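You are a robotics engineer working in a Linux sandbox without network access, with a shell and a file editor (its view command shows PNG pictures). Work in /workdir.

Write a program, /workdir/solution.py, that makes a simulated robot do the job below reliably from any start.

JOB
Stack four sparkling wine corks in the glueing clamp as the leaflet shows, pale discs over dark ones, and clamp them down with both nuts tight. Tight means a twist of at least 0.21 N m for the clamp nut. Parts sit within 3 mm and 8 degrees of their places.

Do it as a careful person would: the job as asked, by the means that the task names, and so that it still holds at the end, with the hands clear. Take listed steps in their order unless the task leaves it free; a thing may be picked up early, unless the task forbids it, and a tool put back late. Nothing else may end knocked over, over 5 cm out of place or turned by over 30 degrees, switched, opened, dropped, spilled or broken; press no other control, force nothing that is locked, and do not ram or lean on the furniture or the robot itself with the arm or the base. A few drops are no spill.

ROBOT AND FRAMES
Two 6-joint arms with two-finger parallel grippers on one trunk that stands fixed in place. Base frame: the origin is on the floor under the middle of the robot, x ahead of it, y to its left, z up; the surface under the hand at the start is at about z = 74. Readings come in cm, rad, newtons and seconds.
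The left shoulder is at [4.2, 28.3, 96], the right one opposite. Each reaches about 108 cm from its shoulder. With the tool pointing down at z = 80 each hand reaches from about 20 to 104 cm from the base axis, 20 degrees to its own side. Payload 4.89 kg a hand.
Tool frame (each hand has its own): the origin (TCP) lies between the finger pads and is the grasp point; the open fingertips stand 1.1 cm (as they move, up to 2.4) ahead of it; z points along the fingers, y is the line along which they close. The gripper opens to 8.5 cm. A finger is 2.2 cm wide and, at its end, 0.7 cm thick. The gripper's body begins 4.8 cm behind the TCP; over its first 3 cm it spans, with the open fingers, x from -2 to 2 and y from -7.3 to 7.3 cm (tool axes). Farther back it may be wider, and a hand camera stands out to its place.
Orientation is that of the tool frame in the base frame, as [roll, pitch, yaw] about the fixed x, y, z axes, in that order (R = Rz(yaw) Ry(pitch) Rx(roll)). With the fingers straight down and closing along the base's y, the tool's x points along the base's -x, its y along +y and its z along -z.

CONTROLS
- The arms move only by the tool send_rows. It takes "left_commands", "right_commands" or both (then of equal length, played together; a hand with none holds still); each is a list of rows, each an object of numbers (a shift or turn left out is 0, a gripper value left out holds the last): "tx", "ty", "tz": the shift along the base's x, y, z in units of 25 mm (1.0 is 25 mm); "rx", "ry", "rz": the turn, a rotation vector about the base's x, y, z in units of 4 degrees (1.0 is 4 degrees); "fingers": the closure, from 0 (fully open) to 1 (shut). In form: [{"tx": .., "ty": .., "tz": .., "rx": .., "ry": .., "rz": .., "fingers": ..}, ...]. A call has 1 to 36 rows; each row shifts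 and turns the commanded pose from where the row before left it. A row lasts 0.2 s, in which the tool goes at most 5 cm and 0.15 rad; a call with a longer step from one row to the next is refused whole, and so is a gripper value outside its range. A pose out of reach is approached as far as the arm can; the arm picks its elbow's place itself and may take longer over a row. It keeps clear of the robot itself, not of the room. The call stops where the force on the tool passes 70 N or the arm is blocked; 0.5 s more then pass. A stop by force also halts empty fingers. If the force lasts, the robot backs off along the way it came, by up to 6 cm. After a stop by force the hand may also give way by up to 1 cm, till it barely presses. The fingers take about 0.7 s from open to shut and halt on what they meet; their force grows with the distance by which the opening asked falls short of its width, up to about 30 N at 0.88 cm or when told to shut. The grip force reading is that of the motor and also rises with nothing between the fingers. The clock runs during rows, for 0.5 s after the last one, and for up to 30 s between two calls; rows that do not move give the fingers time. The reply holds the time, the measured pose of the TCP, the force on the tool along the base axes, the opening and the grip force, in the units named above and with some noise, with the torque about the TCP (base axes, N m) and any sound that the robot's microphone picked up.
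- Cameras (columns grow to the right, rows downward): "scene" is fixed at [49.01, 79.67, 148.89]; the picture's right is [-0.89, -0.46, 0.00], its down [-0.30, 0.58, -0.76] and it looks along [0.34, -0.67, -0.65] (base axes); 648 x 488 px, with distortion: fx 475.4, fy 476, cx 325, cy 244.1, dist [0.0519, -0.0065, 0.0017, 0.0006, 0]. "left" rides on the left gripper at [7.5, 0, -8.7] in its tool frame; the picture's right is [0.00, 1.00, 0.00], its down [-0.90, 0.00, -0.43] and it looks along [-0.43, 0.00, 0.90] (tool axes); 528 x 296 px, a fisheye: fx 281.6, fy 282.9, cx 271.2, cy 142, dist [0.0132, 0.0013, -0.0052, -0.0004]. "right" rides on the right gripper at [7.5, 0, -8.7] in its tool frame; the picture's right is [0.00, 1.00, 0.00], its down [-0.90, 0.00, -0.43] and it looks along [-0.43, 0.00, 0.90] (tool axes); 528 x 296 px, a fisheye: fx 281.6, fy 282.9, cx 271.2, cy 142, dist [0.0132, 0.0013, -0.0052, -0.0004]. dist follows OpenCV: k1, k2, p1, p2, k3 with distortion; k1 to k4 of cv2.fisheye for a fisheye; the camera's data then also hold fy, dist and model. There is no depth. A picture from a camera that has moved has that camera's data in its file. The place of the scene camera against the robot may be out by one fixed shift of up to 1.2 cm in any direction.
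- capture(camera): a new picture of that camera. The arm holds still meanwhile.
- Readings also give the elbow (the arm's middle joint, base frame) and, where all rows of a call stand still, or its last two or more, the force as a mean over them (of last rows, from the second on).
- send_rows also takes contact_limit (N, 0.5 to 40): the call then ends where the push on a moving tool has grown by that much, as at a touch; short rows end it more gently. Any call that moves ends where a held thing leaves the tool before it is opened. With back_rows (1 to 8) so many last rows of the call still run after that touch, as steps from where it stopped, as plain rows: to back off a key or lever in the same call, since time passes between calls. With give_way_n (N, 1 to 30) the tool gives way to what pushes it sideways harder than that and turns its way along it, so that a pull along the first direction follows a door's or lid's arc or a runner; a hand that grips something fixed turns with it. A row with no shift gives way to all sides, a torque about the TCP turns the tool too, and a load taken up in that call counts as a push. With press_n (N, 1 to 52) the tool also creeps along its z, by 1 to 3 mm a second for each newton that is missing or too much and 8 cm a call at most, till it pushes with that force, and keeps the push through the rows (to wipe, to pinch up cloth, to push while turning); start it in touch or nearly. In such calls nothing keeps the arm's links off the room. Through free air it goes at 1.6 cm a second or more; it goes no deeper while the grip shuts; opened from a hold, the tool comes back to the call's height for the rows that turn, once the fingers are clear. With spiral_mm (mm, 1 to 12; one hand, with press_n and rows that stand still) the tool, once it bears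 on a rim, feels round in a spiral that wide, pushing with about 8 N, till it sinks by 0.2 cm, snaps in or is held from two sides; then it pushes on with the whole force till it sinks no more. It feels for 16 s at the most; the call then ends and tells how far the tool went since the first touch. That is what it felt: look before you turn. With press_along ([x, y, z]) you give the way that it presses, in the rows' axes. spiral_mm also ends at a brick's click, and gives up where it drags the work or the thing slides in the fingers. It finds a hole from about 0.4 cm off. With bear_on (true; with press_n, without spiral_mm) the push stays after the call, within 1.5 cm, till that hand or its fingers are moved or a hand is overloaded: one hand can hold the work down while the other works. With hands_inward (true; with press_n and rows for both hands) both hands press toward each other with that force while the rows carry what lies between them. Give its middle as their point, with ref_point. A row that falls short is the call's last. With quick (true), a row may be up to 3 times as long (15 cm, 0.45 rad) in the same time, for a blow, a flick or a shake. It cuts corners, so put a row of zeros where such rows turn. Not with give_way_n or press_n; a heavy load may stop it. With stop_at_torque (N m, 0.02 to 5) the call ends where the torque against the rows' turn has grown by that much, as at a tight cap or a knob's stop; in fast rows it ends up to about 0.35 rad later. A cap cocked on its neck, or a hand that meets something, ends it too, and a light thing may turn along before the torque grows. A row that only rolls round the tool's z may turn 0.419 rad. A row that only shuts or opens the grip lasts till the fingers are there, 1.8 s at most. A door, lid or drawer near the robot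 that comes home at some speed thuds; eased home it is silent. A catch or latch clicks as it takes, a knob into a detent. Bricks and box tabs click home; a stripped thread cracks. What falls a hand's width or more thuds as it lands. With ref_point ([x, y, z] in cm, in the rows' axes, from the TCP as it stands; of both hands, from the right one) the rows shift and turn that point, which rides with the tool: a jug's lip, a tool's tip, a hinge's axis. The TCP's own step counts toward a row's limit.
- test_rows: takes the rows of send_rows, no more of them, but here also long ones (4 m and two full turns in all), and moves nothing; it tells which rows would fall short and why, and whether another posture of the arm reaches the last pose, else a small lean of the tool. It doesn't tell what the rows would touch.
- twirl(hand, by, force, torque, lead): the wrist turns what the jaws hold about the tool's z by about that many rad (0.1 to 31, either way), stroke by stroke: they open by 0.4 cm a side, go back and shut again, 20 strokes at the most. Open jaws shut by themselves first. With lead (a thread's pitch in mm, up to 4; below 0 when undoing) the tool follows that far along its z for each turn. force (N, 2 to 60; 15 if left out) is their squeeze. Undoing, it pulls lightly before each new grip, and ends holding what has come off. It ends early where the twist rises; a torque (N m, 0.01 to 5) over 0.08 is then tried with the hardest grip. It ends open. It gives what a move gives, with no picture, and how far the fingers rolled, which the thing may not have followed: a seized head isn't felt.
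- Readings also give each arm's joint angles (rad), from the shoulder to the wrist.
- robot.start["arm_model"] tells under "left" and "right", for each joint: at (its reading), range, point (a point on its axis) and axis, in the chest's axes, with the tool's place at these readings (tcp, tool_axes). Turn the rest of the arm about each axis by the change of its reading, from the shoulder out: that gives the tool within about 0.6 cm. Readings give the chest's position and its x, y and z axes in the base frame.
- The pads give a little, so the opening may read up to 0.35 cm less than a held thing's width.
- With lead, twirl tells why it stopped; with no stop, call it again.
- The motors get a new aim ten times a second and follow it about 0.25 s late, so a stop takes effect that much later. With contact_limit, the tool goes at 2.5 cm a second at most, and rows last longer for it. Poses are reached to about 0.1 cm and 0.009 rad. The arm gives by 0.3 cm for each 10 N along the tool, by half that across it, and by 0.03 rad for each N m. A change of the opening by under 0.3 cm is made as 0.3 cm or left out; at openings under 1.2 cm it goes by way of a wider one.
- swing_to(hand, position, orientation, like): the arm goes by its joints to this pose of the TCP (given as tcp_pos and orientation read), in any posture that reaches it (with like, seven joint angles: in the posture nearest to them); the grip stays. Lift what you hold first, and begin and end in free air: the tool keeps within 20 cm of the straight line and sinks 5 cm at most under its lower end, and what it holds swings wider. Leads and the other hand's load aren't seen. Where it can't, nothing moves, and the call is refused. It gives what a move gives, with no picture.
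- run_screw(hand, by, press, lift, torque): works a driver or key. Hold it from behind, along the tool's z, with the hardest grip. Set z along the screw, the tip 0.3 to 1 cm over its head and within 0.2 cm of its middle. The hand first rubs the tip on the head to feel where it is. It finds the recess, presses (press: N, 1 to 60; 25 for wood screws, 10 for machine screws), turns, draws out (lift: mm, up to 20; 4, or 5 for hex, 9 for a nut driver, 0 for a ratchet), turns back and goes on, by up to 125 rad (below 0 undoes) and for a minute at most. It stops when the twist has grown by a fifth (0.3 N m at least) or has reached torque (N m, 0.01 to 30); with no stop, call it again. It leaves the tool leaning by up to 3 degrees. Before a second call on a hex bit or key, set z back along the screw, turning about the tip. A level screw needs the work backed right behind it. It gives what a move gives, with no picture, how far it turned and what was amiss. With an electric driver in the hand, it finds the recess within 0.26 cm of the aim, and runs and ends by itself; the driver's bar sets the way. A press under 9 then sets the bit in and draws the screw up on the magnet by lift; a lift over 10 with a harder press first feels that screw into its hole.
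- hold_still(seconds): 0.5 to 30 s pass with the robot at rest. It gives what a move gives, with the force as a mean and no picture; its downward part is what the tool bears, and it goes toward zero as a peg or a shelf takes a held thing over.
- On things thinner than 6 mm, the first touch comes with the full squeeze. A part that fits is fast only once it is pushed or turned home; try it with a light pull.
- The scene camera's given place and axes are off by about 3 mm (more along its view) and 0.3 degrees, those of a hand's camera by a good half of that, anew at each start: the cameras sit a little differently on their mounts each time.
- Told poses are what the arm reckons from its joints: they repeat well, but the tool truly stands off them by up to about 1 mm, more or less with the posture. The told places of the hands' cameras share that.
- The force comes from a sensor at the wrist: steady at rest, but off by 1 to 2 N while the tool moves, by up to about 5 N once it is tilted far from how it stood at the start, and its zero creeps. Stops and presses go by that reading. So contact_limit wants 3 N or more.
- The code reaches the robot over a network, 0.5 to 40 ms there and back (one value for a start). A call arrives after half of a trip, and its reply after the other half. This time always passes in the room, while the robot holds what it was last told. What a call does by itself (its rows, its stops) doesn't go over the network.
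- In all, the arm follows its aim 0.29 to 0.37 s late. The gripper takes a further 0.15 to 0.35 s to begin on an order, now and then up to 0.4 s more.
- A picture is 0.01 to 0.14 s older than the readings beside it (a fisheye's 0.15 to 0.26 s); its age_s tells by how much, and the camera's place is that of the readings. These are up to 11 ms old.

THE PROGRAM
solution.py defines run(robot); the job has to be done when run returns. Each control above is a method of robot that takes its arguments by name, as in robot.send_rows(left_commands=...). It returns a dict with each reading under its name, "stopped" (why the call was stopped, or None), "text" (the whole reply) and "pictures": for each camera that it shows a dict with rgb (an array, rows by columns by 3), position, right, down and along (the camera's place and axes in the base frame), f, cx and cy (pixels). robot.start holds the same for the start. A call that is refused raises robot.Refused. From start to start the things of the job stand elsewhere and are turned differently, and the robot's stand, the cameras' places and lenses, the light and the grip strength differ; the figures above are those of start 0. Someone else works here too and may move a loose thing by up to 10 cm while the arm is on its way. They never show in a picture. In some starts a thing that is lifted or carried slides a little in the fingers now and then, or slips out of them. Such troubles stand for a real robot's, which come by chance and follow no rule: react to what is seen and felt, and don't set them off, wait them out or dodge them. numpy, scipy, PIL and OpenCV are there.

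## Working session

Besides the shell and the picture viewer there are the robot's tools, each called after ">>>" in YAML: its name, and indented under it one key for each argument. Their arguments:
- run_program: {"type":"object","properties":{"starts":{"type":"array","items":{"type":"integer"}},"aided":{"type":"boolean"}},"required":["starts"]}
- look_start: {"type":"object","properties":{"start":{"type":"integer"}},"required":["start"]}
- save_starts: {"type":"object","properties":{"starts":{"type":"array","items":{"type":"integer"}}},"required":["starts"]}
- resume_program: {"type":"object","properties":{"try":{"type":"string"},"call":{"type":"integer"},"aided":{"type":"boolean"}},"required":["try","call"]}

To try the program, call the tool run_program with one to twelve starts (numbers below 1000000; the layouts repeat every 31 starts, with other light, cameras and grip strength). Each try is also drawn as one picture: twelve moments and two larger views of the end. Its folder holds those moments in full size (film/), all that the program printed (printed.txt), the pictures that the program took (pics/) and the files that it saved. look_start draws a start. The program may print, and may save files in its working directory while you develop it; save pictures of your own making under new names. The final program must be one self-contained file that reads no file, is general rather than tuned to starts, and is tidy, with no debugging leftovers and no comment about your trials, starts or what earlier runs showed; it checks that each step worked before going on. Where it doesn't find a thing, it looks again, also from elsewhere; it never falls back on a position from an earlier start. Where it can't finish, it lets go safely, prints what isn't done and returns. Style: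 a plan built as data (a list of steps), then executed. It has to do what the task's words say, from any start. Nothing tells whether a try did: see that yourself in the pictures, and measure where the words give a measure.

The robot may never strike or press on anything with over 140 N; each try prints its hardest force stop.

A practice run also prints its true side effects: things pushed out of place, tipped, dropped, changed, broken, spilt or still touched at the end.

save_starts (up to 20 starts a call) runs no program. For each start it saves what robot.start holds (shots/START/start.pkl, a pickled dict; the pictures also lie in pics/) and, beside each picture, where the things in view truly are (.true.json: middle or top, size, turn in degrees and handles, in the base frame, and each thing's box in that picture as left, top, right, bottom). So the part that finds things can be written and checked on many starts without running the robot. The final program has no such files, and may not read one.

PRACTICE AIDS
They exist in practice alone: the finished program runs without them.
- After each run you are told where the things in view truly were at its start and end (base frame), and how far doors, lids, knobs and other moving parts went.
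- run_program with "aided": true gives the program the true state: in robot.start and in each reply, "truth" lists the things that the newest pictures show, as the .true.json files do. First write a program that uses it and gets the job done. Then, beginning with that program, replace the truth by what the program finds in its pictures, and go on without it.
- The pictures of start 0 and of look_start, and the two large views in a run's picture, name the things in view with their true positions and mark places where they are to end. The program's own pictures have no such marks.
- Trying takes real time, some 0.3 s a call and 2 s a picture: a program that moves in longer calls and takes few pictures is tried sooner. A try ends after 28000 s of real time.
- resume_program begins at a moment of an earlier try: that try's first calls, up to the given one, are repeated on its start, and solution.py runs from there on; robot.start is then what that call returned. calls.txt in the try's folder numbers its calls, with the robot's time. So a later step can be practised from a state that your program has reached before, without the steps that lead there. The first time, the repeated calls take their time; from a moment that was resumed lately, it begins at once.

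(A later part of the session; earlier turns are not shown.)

>>> run_program:
  starts: [0,9,12,16,21,24]
  aided: true

```text
start 0: the program ran to its end; ended at 593 s after 277 calls; force stops 0; side effects: glue nut on the floor; picture: runs/033_start0/film.png
truly, at the start (base frame, cm): clamp base middle [77.8, 15.3, 79.5], turned 89.0 degrees; cork body middle [84.0, 43.1, 76.2], turned -91.0 degrees; dark cork disc middle [75.9, -13.7, 76.1], turned -75.0 degrees; pale cork disc middle [69.8, -15.3, 76.1], turned -75.0 degrees; press pad middle [93.6, -15.2, 75.2], turned 124.0 degrees; cork body middle [84.2, 50.3, 76.2], turned -91.0 degrees; dark cork disc middle [77.4, -19.1, 76.1], turned -75.0 degrees; pale cork disc middle [71.2, -20.7, 76.1], turned -75.0 degrees; press pad middle [78.5, -43.7, 75.2], turned -112.0 degrees; cork body middle [77.2, 43.3, 76.2], turned -91.0 degrees; dark cork disc middle [78.8, -24.5, 76.1], turned -75.0 degrees; pale cork disc middle [72.6, -26.2, 76.1], turned -75.0 degrees; press pad middle [90.5, 8.1, 75.2], turned 135.0 degrees; cork body middle [77.4, 50.5, 76.2], turned -91.0 degrees; dark cork disc middle [80.2, -29.9, 76.1], turned -75.0 degrees; pale cork disc middle [74.0, -31.6, 76.1], turned -75.0 degrees
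truly, at the end (base frame, cm): clamp base middle [77.8, 15.3, 79.5], turned 89.0 degrees; cork body middle [84.0, 43.1, 76.2], turned -91.0 degrees; dark cork disc middle [75.9, -13.7, 76.1], turned -75.0 degrees; pale cork disc middle [69.8, -15.3, 76.1], turned -75.0 degrees; press pad middle [93.6, -15.2, 75.2], turned 124.0 degrees; cork body middle [84.2, 50.3, 76.2], turned -91.0 degrees; dark cork disc middle [77.4, -19.1, 76.1], turned -75.0 degrees; pale cork disc middle [71.2, -20.7, 76.1], turned -75.0 degrees; press pad middle [78.5, -43.7, 75.2], turned -112.0 degrees; cork body middle [77.2, 43.3, 76.2], turned -91.0 degrees; dark cork disc middle [78.8, -24.5, 76.1], turned -75.0 degrees; pale cork disc middle [72.6, -26.2, 76.1], turned -75.0 degrees; press pad middle [90.5, 8.1, 75.2], turned 135.0 degrees; cork body middle [77.4, 50.5, 76.2], turned -91.0 degrees; dark cork disc middle [80.2, -29.9, 76.1], turned -75.0 degrees; pale cork disc middle [74.0, -31.6, 76.1], turned -75.0 degrees
drop 0 [65. 44. 83.] -56
  inspect nut [63.1 42.6] 0 0.82 true []
  upright
drop 1 [89. 24. 83.] 45
  inspect nut [103.4  24.4] 180 0.76 true []
  inspect nut [89.5 19.5] 90 0.63 true []
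  inspect nut [89.6 18.1] 0 0.88 true []
  upright
drop 2 [59. 40. 83.] 45
right: missing
right: missing
right: missing
right: missing
calls 277 clock 592.6 shots 106

start 9: the program ran to its end; ended at 271 s after 133 calls; force stops 0; side effects: none; picture: runs/033_start9/film.png
truly, at the start (base frame, cm): clamp base middle [79.6, 7.2, 79.5], turned -177.0 degrees; cork body middle [86.1, 40.8, 76.2], turned -72.0 degrees; dark cork disc middle [81.6, -16.7, 76.1], turned -106.0 degrees; pale cork disc middle [75.5, -14.9, 76.1], turned -106.0 degrees; press pad middle [89.0, 16.3, 75.2], turned -66.0 degrees; cork body middle [83.8, 47.6, 76.2], turned -72.0 degrees; dark cork disc middle [80.0, -22.1, 76.1], turned -106.0 degrees; pale cork disc middle [73.9, -20.2, 76.1], turned -106.0 degrees; press pad middle [76.2, -2.9, 75.2], turned 175.0 degrees; cork body middle [79.6, 38.7, 76.2], turned -72.0 degrees; dark cork disc middle [78.4, -27.4, 76.1], turned -106.0 degrees; pale cork disc middle [72.3, -25.6, 76.1], turned -106.0 degrees; press pad middle [85.7, -43.8, 75.2], turned 175.0 degrees; cork body middle [77.4, 45.5, 76.2], turned -72.0 degrees; dark cork disc middle [76.9, -32.8, 76.1], turned -106.0 degrees; pale cork disc middle [70.7, -31.0, 76.1], turned -106.0 degrees
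truly, at the end (base frame, cm): clamp base middle [79.6, 7.2, 79.5], turned -177.0 degrees; cork body middle [86.1, 40.8, 76.2], turned -72.0 degrees; dark cork disc middle [81.6, -16.7, 76.1], turned -106.0 degrees; pale cork disc middle [75.5, -14.9, 76.1], turned -106.0 degrees; press pad middle [89.0, 16.3, 75.2], turned -66.0 degrees; cork body middle [83.8, 47.6, 76.2], turned -72.0 degrees; dark cork disc middle [80.0, -22.1, 76.1], turned -106.0 degrees; pale cork disc middle [73.9, -20.2, 76.1], turned -106.0 degrees; press pad middle [76.2, -2.9, 75.2], turned 175.0 degrees; cork body middle [79.6, 38.7, 76.2], turned -72.0 degrees; dark cork disc middle [78.4, -27.4, 76.1], turned -106.0 degrees; pale cork disc middle [72.3, -25.6, 76.1], turned -106.0 degrees; press pad middle [85.7, -43.8, 75.2], turned 175.0 degrees; cork body middle [77.4, 45.5, 76.2], turned -72.0 degrees; dark cork disc middle [76.9, -32.8, 76.1], turned -106.0 degrees; pale cork disc middle [70.7, -31.0, 76.1], turned -106.0 degrees
drop 0 [75. 24. 84.] 35
  inspect nut [82.7 21.2] 0 0.82 true []
  upright
drop 1 [86. 28. 83.] 35
  inspect nut [93.9 25.5] 0 0.82 true []
  upright
drop 2 [81. 22. 83.] 35
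  inspect nut [83.4 21.5] 0 0.8 true []
  upright
calls 133 clock 270.5 shots 48

start 12: the program crashed; ended at 77 s after 39 calls; force stops 0; side effects: none; picture: runs/033_start12/film.png
truly, at the start (base frame, cm): clamp base middle [82.0, 8.4, 79.5], turned 98.0 degrees; cork body middle [88.3, 32.1, 76.2], turned -94.0 degrees; dark cork disc middle [80.3, -14.0, 76.1], turned -93.0 degrees; pale cork disc middle [73.9, -13.7, 76.1], turned -93.0 degrees; press pad middle [94.3, -5.5, 75.2], turned -178.0 degrees; cork body middle [88.8, 39.3, 76.2], turned -94.0 degrees; dark cork disc middle [80.0, -19.6, 76.1], turned -93.0 degrees; pale cork disc middle [73.7, -19.3, 76.1], turned -93.0 degrees; press pad middle [66.8, -39.1, 75.2], turned -72.0 degrees; cork body middle [81.5, 32.6, 76.2], turned -94.0 degrees; dark cork disc middle [79.8, -25.2, 76.1], turned -93.0 degrees; pale cork disc middle [73.4, -24.9, 76.1], turned -93.0 degrees; press pad middle [97.7, -35.5, 75.2], turned -114.0 degrees; cork body middle [82.0, 39.8, 76.2], turned -94.0 degrees; dark cork disc middle [79.5, -30.8, 76.1], turned -93.0 degrees; pale cork disc middle [73.1, -30.5, 76.1], turned -93.0 degrees
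truly, at the end (base frame, cm): clamp base middle [82.0, 8.4, 79.5], turned 98.0 degrees; cork body middle [88.3, 32.1, 76.2], turned -94.0 degrees; dark cork disc middle [80.3, -14.0, 76.1], turned -93.0 degrees; pale cork disc middle [73.9, -13.7, 76.1], turned -93.0 degrees; press pad middle [94.3, -5.5, 75.2], turned -178.0 degrees; cork body middle [88.8, 39.3, 76.2], turned -94.0 degrees; dark cork disc middle [80.0, -19.6, 76.1], turned -93.0 degrees; pale cork disc middle [73.7, -19.3, 76.1], turned -93.0 degrees; press pad middle [66.8, -39.1, 75.2], turned -72.0 degrees; cork body middle [81.5, 32.6, 76.2], turned -94.0 degrees; dark cork disc middle [79.8, -25.2, 76.1], turned -93.0 degrees; pale cork disc middle [73.4, -24.9, 76.1], turned -93.0 degrees; press pad middle [97.7, -35.5, 75.2], turned -114.0 degrees; cork body middle [82.0, 39.8, 76.2], turned -94.0 degrees; dark cork disc middle [79.5, -30.8, 76.1], turned -93.0 degrees; pale cork disc middle [73.1, -30.5, 76.1], turned -93.0 degrees
calls 39 clock 77.0 shots 16
Traceback (most recent call last):
  File "solution.py", line 2085, in run
    try: _run(spy)
         ~~~~^^^^^
  File "solution.py", line 2108, in _run
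    t=job.planned(Planner.next_transfer,[nut],[clamp_site(b.base,'nut',12.8)]); job.take(t); h=t.hand; p=h.pose
                                                                                ~~~~~~~~^^^
  File "solution.py", line 1734, in take
    hand.hold(seen)
    ~~~~~~~~~^^^^^^
  File "solution.py", line 1174, in hold
    raise Trouble(f"the fingers did not shut on the {thing.kind}")
<run_path>.Trouble: the fingers did not shut on the nut

start 16: the program ran to its end; ended at 403 s after 189 calls; force stops 0; side effects: none; picture: runs/033_start16/film.png
truly, at the start (base frame, cm): clamp base middle [96.9, 9.7, 79.5], turned 100.0 degrees; cork body middle [78.9, 38.7, 76.2], turned -74.0 degrees; dark cork disc middle [78.2, -13.6, 76.1], turned -81.0 degrees; pale cork disc middle [71.9, -14.6, 76.1], turned -81.0 degrees; press pad middle [78.7, 8.8, 75.2], turned -143.0 degrees; cork body middle [76.9, 45.6, 76.2], turned -74.0 degrees; dark cork disc middle [79.1, -19.1, 76.1], turned -81.0 degrees; pale cork disc middle [72.8, -20.1, 76.1], turned -81.0 degrees; press pad middle [91.4, -34.5, 75.2], turned 69.0 degrees; cork body middle [72.3, 36.9, 76.2], turned -74.0 degrees; dark cork disc middle [80.1, -24.6, 76.1], turned -81.0 degrees; pale cork disc middle [73.7, -25.7, 76.1], turned -81.0 degrees; press pad middle [92.4, -18.8, 75.2], turned -165.0 degrees; cork body middle [70.4, 43.8, 76.2], turned -74.0 degrees; dark cork disc middle [81.0, -30.1, 76.1], turned -81.0 degrees; pale cork disc middle [74.7, -31.2, 76.1], turned -81.0 degrees
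truly, at the end (base frame, cm): clamp base middle [96.9, 9.7, 79.5], turned 100.0 degrees; cork body middle [78.9, 38.7, 76.2], turned -74.0 degrees; dark cork disc middle [78.2, -13.6, 76.1], turned -81.0 degrees; pale cork disc middle [71.9, -14.6, 76.1], turned -81.0 degrees; press pad middle [78.7, 8.8, 75.2], turned -143.0 degrees; cork body middle [76.9, 45.6, 76.2], turned -74.0 degrees; dark cork disc middle [79.1, -19.1, 76.1], turned -81.0 degrees; pale cork disc middle [72.8, -20.1, 76.1], turned -81.0 degrees; press pad middle [91.4, -34.5, 75.2], turned 69.0 degrees; cork body middle [72.3, 36.9, 76.2], turned -74.0 degrees; dark cork disc middle [80.1, -24.6, 76.1], turned -81.0 degrees; pale cork disc middle [73.7, -25.7, 76.1], turned -81.0 degrees; press pad middle [92.4, -18.8, 75.2], turned -165.0 degrees; cork body middle [70.4, 43.8, 76.2], turned -74.0 degrees; dark cork disc middle [81.0, -30.1, 76.1], turned -81.0 degrees; pale cork disc middle [74.7, -31.2, 76.1], turned -81.0 degrees
drop 0 [80. 25. 84.] 35
  inspect nut [96.4 27.7] 180 0.8 true []
  inspect nut [82.1 19.5] 90 0.67 true []
  inspect nut [79.8 18.2] 0 0.87 true []
  upright
drop 1 [90. 41. 83.] 35
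  inspect nut [101.3  43.4] 180 0.8 true []
  inspect nut [95.4 34.4] 90 0.62 true []
  inspect nut [71.1 22. ] 0 0.88 true []
  upright
drop 2 [67. 21. 83.] 35
  inspect nut [68.5 21.1] 0 0.85 true []
  upright
calls 189 clock 403.0 shots 60

start 21: the program ran to its end; ended at 543 s after 255 calls; force stops 0; side effects: glue nut on the floor; picture: runs/033_start21/film.png
truly, at the start (base frame, cm): clamp base middle [92.0, 15.0, 79.5], turned -92.0 degrees; cork body middle [83.6, 42.9, 76.2], turned -90.0 degrees; dark cork disc middle [77.4, -17.5, 76.1], turned -87.0 degrees; pale cork disc middle [71.0, -17.8, 76.1], turned -87.0 degrees; press pad middle [87.1, -31.7, 75.2], turned 28.0 degrees; cork body middle [83.5, 50.1, 76.2], turned -90.0 degrees; dark cork disc middle [77.6, -23.1, 76.1], turned -87.0 degrees; pale cork disc middle [71.2, -23.3, 76.1], turned -87.0 degrees; press pad middle [100.8, -4.0, 75.2], turned -30.0 degrees; cork body middle [76.8, 42.9, 76.2], turned -90.0 degrees; dark cork disc middle [77.9, -28.6, 76.1], turned -87.0 degrees; pale cork disc middle [71.5, -28.9, 76.1], turned -87.0 degrees; press pad middle [85.5, -4.9, 75.2], turned -74.0 degrees; cork body middle [76.7, 50.1, 76.2], turned -90.0 degrees; dark cork disc middle [78.1, -34.2, 76.1], turned -87.0 degrees; pale cork disc middle [71.8, -34.5, 76.1], turned -87.0 degrees
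truly, at the end (base frame, cm): clamp base middle [92.0, 15.0, 79.5], turned -92.0 degrees; cork body middle [83.5, 42.9, 76.2], turned -90.0 degrees; dark cork disc middle [77.4, -17.5, 76.1], turned -87.0 degrees; pale cork disc middle [71.0, -17.8, 76.1], turned -87.0 degrees; press pad middle [87.1, -31.7, 75.2], turned 28.0 degrees; cork body middle [83.5, 50.1, 76.2], turned -90.0 degrees; dark cork disc middle [77.6, -23.1, 76.1], turned -87.0 degrees; pale cork disc middle [71.2, -23.3, 76.1], turned -87.0 degrees; press pad middle [100.8, -4.0, 75.2], turned -30.0 degrees; cork body middle [76.7, 42.9, 76.2], turned -90.0 degrees; dark cork disc middle [77.9, -28.6, 76.1], turned -87.0 degrees; pale cork disc middle [71.5, -28.9, 76.1], turned -87.0 degrees; press pad middle [85.5, -4.9, 75.2], turned -74.0 degrees; cork body middle [76.7, 50.1, 76.2], turned -90.0 degrees; dark cork disc middle [78.1, -34.2, 76.1], turned -87.0 degrees; pale cork disc middle [71.8, -34.5, 76.1], turned -87.0 degrees
drop 0 [64. 53. 83.] 45
  inspect nut [71.8 56.2] 22 0.52 true []
  inspect nut [74.7 28.1] 0 0.81 true []
  upright
drop 1 [73. 29. 83.] -45
right: missing
right: missing
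right: missing
right: the fingers did not shut on the nut
calls 255 clock 543.0 shots 101

start 24: the program crashed; ended at 214 s after 99 calls; force stops 0; side effects: none; picture: runs/033_start24/film.png
truly, at the start (base frame, cm): clamp base middle [94.3, 8.4, 79.5], turned -75.0 degrees; cork body middle [89.1, 42.5, 76.2], turned -122.0 degrees; dark cork disc middle [80.5, -19.1, 76.1], turned -119.0 degrees; pale cork disc middle [74.9, -16.0, 76.1], turned -119.0 degrees; press pad middle [95.7, -20.5, 75.2], turned 47.0 degrees; cork body middle [92.9, 48.6, 76.2], turned -122.0 degrees; dark cork disc middle [77.8, -24.0, 76.1], turned -119.0 degrees; pale cork disc middle [72.2, -20.9, 76.1], turned -119.0 degrees; press pad middle [92.0, -43.7, 75.2], turned 107.0 degrees; cork body middle [83.3, 46.1, 76.2], turned -122.0 degrees; dark cork disc middle [75.1, -28.9, 76.1], turned -119.0 degrees; pale cork disc middle [69.5, -25.8, 76.1], turned -119.0 degrees; press pad middle [82.4, 0.2, 75.2], turned -175.0 degrees; cork body middle [87.1, 52.2, 76.2], turned -122.0 degrees; dark cork disc middle [72.4, -33.8, 76.1], turned -119.0 degrees; pale cork disc middle [66.8, -30.7, 76.1], turned -119.0 degrees
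truly, at the end (base frame, cm): clamp base middle [94.3, 8.4, 79.5], turned -75.0 degrees; cork body middle [89.1, 42.5, 76.2], turned -122.0 degrees; dark cork disc middle [80.5, -19.1, 76.1], turned -119.0 degrees; pale cork disc middle [74.9, -16.0, 76.1], turned -119.0 degrees; press pad middle [95.7, -20.5, 75.2], turned 47.0 degrees; cork body middle [92.9, 48.6, 76.2], turned -122.0 degrees; dark cork disc middle [77.8, -24.0, 76.1], turned -119.0 degrees; pale cork disc middle [72.2, -20.9, 76.1], turned -119.0 degrees; press pad middle [92.0, -43.7, 75.2], turned 107.0 degrees; cork body middle [83.3, 46.1, 76.2], turned -122.0 degrees; dark cork disc middle [75.1, -28.9, 76.1], turned -119.0 degrees; pale cork disc middle [69.5, -25.8, 76.1], turned -119.0 degrees; press pad middle [82.4, 0.2, 75.2], turned -175.0 degrees; cork body middle [87.1, 52.2, 76.2], turned -122.0 degrees; dark cork disc middle [72.4, -33.8, 76.1], turned -119.0 degrees; pale cork disc middle [66.8, -30.7, 76.1], turned -119.0 degrees
drop 0 [77. 25. 83.] 45
  inspect nut [90.8 25.4] 180 0.67 true []
  inspect nut [79.3 24.6] 90 0.61 true []
  inspect nut [79.7 27.8] 0 0.87 true []
  upright
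calls 99 clock 214.4 shots 33
Traceback (most recent call last):
  File "solution.py", line 2085, in run
    try: _run(spy)
         ~~~~^^^^^
  File "solution.py", line 2108, in _run
    t=job.planned(Planner.next_transfer,[nut],[clamp_site(b.base,'nut',12.8)]); job.take(t); h=t.hand; p=h.pose
                                                                                ~~~~~~~~^^^
  File "solution.py", line 1737, in take
    hand.move(pick.shifted(z=site.rise))
    ~~~~~~~~~^^^^^^^^^^^^^^^^^^^^^^^^^^^
  File "solution.py", line 1122, in move
    stopped = self.send(rows)
  File "solution.py", line 1107, in send
    stopped = self.call("send_rows", **{f"{self.side}_commands": rows[first:first + MOST_ROWS]}, **options)
  File "solution.py", line 1102, in call
    raise Trouble("the part slipped out of the fingers")
<run_path>.Trouble: the part slipped out of the fingers
```

```bash
cd /workdir && tail -9 runs/033_start12/log.txt | cut -c1-170; echo; tail -8 runs/033_start24/log.txt | cut -c1-170; echo; grep -h -A2 "NOTE part nut" runs/02[57]*/log.txt runs/03*/log.txt | grep "grip<" | sed 's/.* w//' | sort | uniq -c | tr '\n' ' '; for k in body pad "dark disc" "pale disc"; do echo; echo $k; grep -h -A2 "NOTE part $k" runs/02[57]*/log.txt runs/03*/log.txt | grep "grip<" | sed 's/.* w//' | sort | uniq -c | awk '{printf "%s:%s ",$2,$1}'; done; echo; grep -c "did not shut" runs/02[5-9]*/printed.txt runs/03*/printed.txt | grep -v ":0"
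```

```text
  #34 shot 14 right look<calibrate<perform<perform_
NOTE calibrated right 0.73 [-0.11  0.07 -0.02 -0.    0.   -0.  ]
  #35 t69.1 r move<travel<go<take 12r  [37.98, -27.0, 101.95] y-0.0 l-0.2 F[-0.2, 0.3, 0.0] g0.1 w4.1
  #36 t72.0 l move<travel<go<take 11r  [66.98, 30.86, 82.54] y40.2 l-0.1 F[-0.3, 0.0, -0.4] g0.0 w4.07
  #37 shot 15 left look<part_below<take
NOTE part nut 0.87 1.0 0.91 [-0.15 -0.19]
  #38 t75.6 l feel<take 15r contact_limit=6.0 [66.8, 30.68, 76.57] y40.2 l-0.1 F[-0.1, 0.6, -0.1] g0.1 w4.07
  #39 t77.0 l grip<hold<take 1r  [66.8, 30.68, 76.57] y40.2 l-0.1 F[0.0, 0.4, -0.1] g13.4 w0.0
TROUBLE the fingers did not shut on the nut

NOTE inspect nut [79.5 28. ] -> nut [79.75 27.81 74.  ] 0 0.0 0.87
  #95 t208.2 l move<travel<go<take 16r  [96.07, 30.99, 82.49] y0.3 l0.2 F[-0.5, 0.5, -0.5] g0.0 w4.07
  #96 shot 32 left look<part_below<take
NOTE part nut 0.88 1.0 0.9 [0.25 0.08]
  #97 t211.8 l feel<take 15r contact_limit=6.0 [96.43, 31.02, 76.57] y-0.1 l0.2 F[-0.1, -0.4, 0.2] g0.1 w4.07
  #98 t213.2 l grip<hold<take 1r  [96.43, 31.02, 76.58] y-0.1 l0.2 F[-0.3, 0.2, 0.5] g38.0 w3.04
  #99 t214.4 l move<take 4r  [96.41, 31.1, 82.59] y-0.1 l-0.1 F[-0.9, -0.4, -0.2] g25.0 w0.0 STOP stopped in row 4 (left hand): the held thing left the tool; 
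TROUBLE the part slipped out of the fingers

      3 0.0       1 2.94      15 2.96       8 2.97      10 2.99      17 3.0       1 3.01       1 3.02       4 3.03      39 3.04       9 3.05 
body
0.0:6 3.03:5 3.04:34 3.05:10 3.07:24 3.08:80 3.09:8 3.1:4 5.24:1 5.3:1 5.31:1 
pad
0.0:2 1.47:11 1.48:13 1.49:5 1.5:4 1.51:64 1.52:113 1.53:9 1.54:3 3.6:1 3.65:1 
dark disc
0.0:1 3.02:2 3.03:6 3.04:72 3.05:8 3.07:17 3.08:55 3.09:6 3.1:2 5.24:3 
pale disc
3.02:1 3.03:6 3.04:60 3.05:10 3.07:18 3.08:61 3.09:6 3.1:3 
runs/025_start12/printed.txt:1
runs/025_start2/printed.txt:1
runs/027_start40/printed.txt:1
runs/027_start44/printed.txt:1
runs/027_start47/printed.txt:1
runs/027_start52/printed.txt:1
runs/027_start55/printed.txt:3
runs/029_start33/printed.txt:1
runs/029_start54/printed.txt:3
runs/030_start64/printed.txt:2
runs/030_start67/printed.txt:1
runs/032_start65/printed.txt:1
runs/033_start12/printed.txt:2
runs/033_start21/printed.txt:1
```

```bash
cd /workdir && cat dev/build.sh && wc -l src/* && ls
```

```text
#!/bin/sh
# no arguments: the final file (note() lines stripped); else src + the dev files given
cd /workdir && python3 - "$@" <<'P'
import sys,glob,re,ast
s='\n\n\n'.join(open(f).read().strip('\n') for f in sorted(glob.glob('src/*.py')))+'\n'
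if len(sys.argv)==1: s=re.sub(r'^ +note\(.*\n','',s,flags=re.M)
s+=''.join(open(f).read() for f in sys.argv[1:])
ast.parse(s); open('solution.py','w').write(s)
P
  248 src/a_head.py
  119 src/b_tool.py
   89 src/c_view.py
   97 src/d_fit.py
  330 src/e_survey.py
  154 src/f_reach.py
  176 src/g_hand.py
  360 src/h_plan.py
  447 src/i_job.py
 2020 total
dev
pics
runs
shots
solution.py
src
start0
tmp
```

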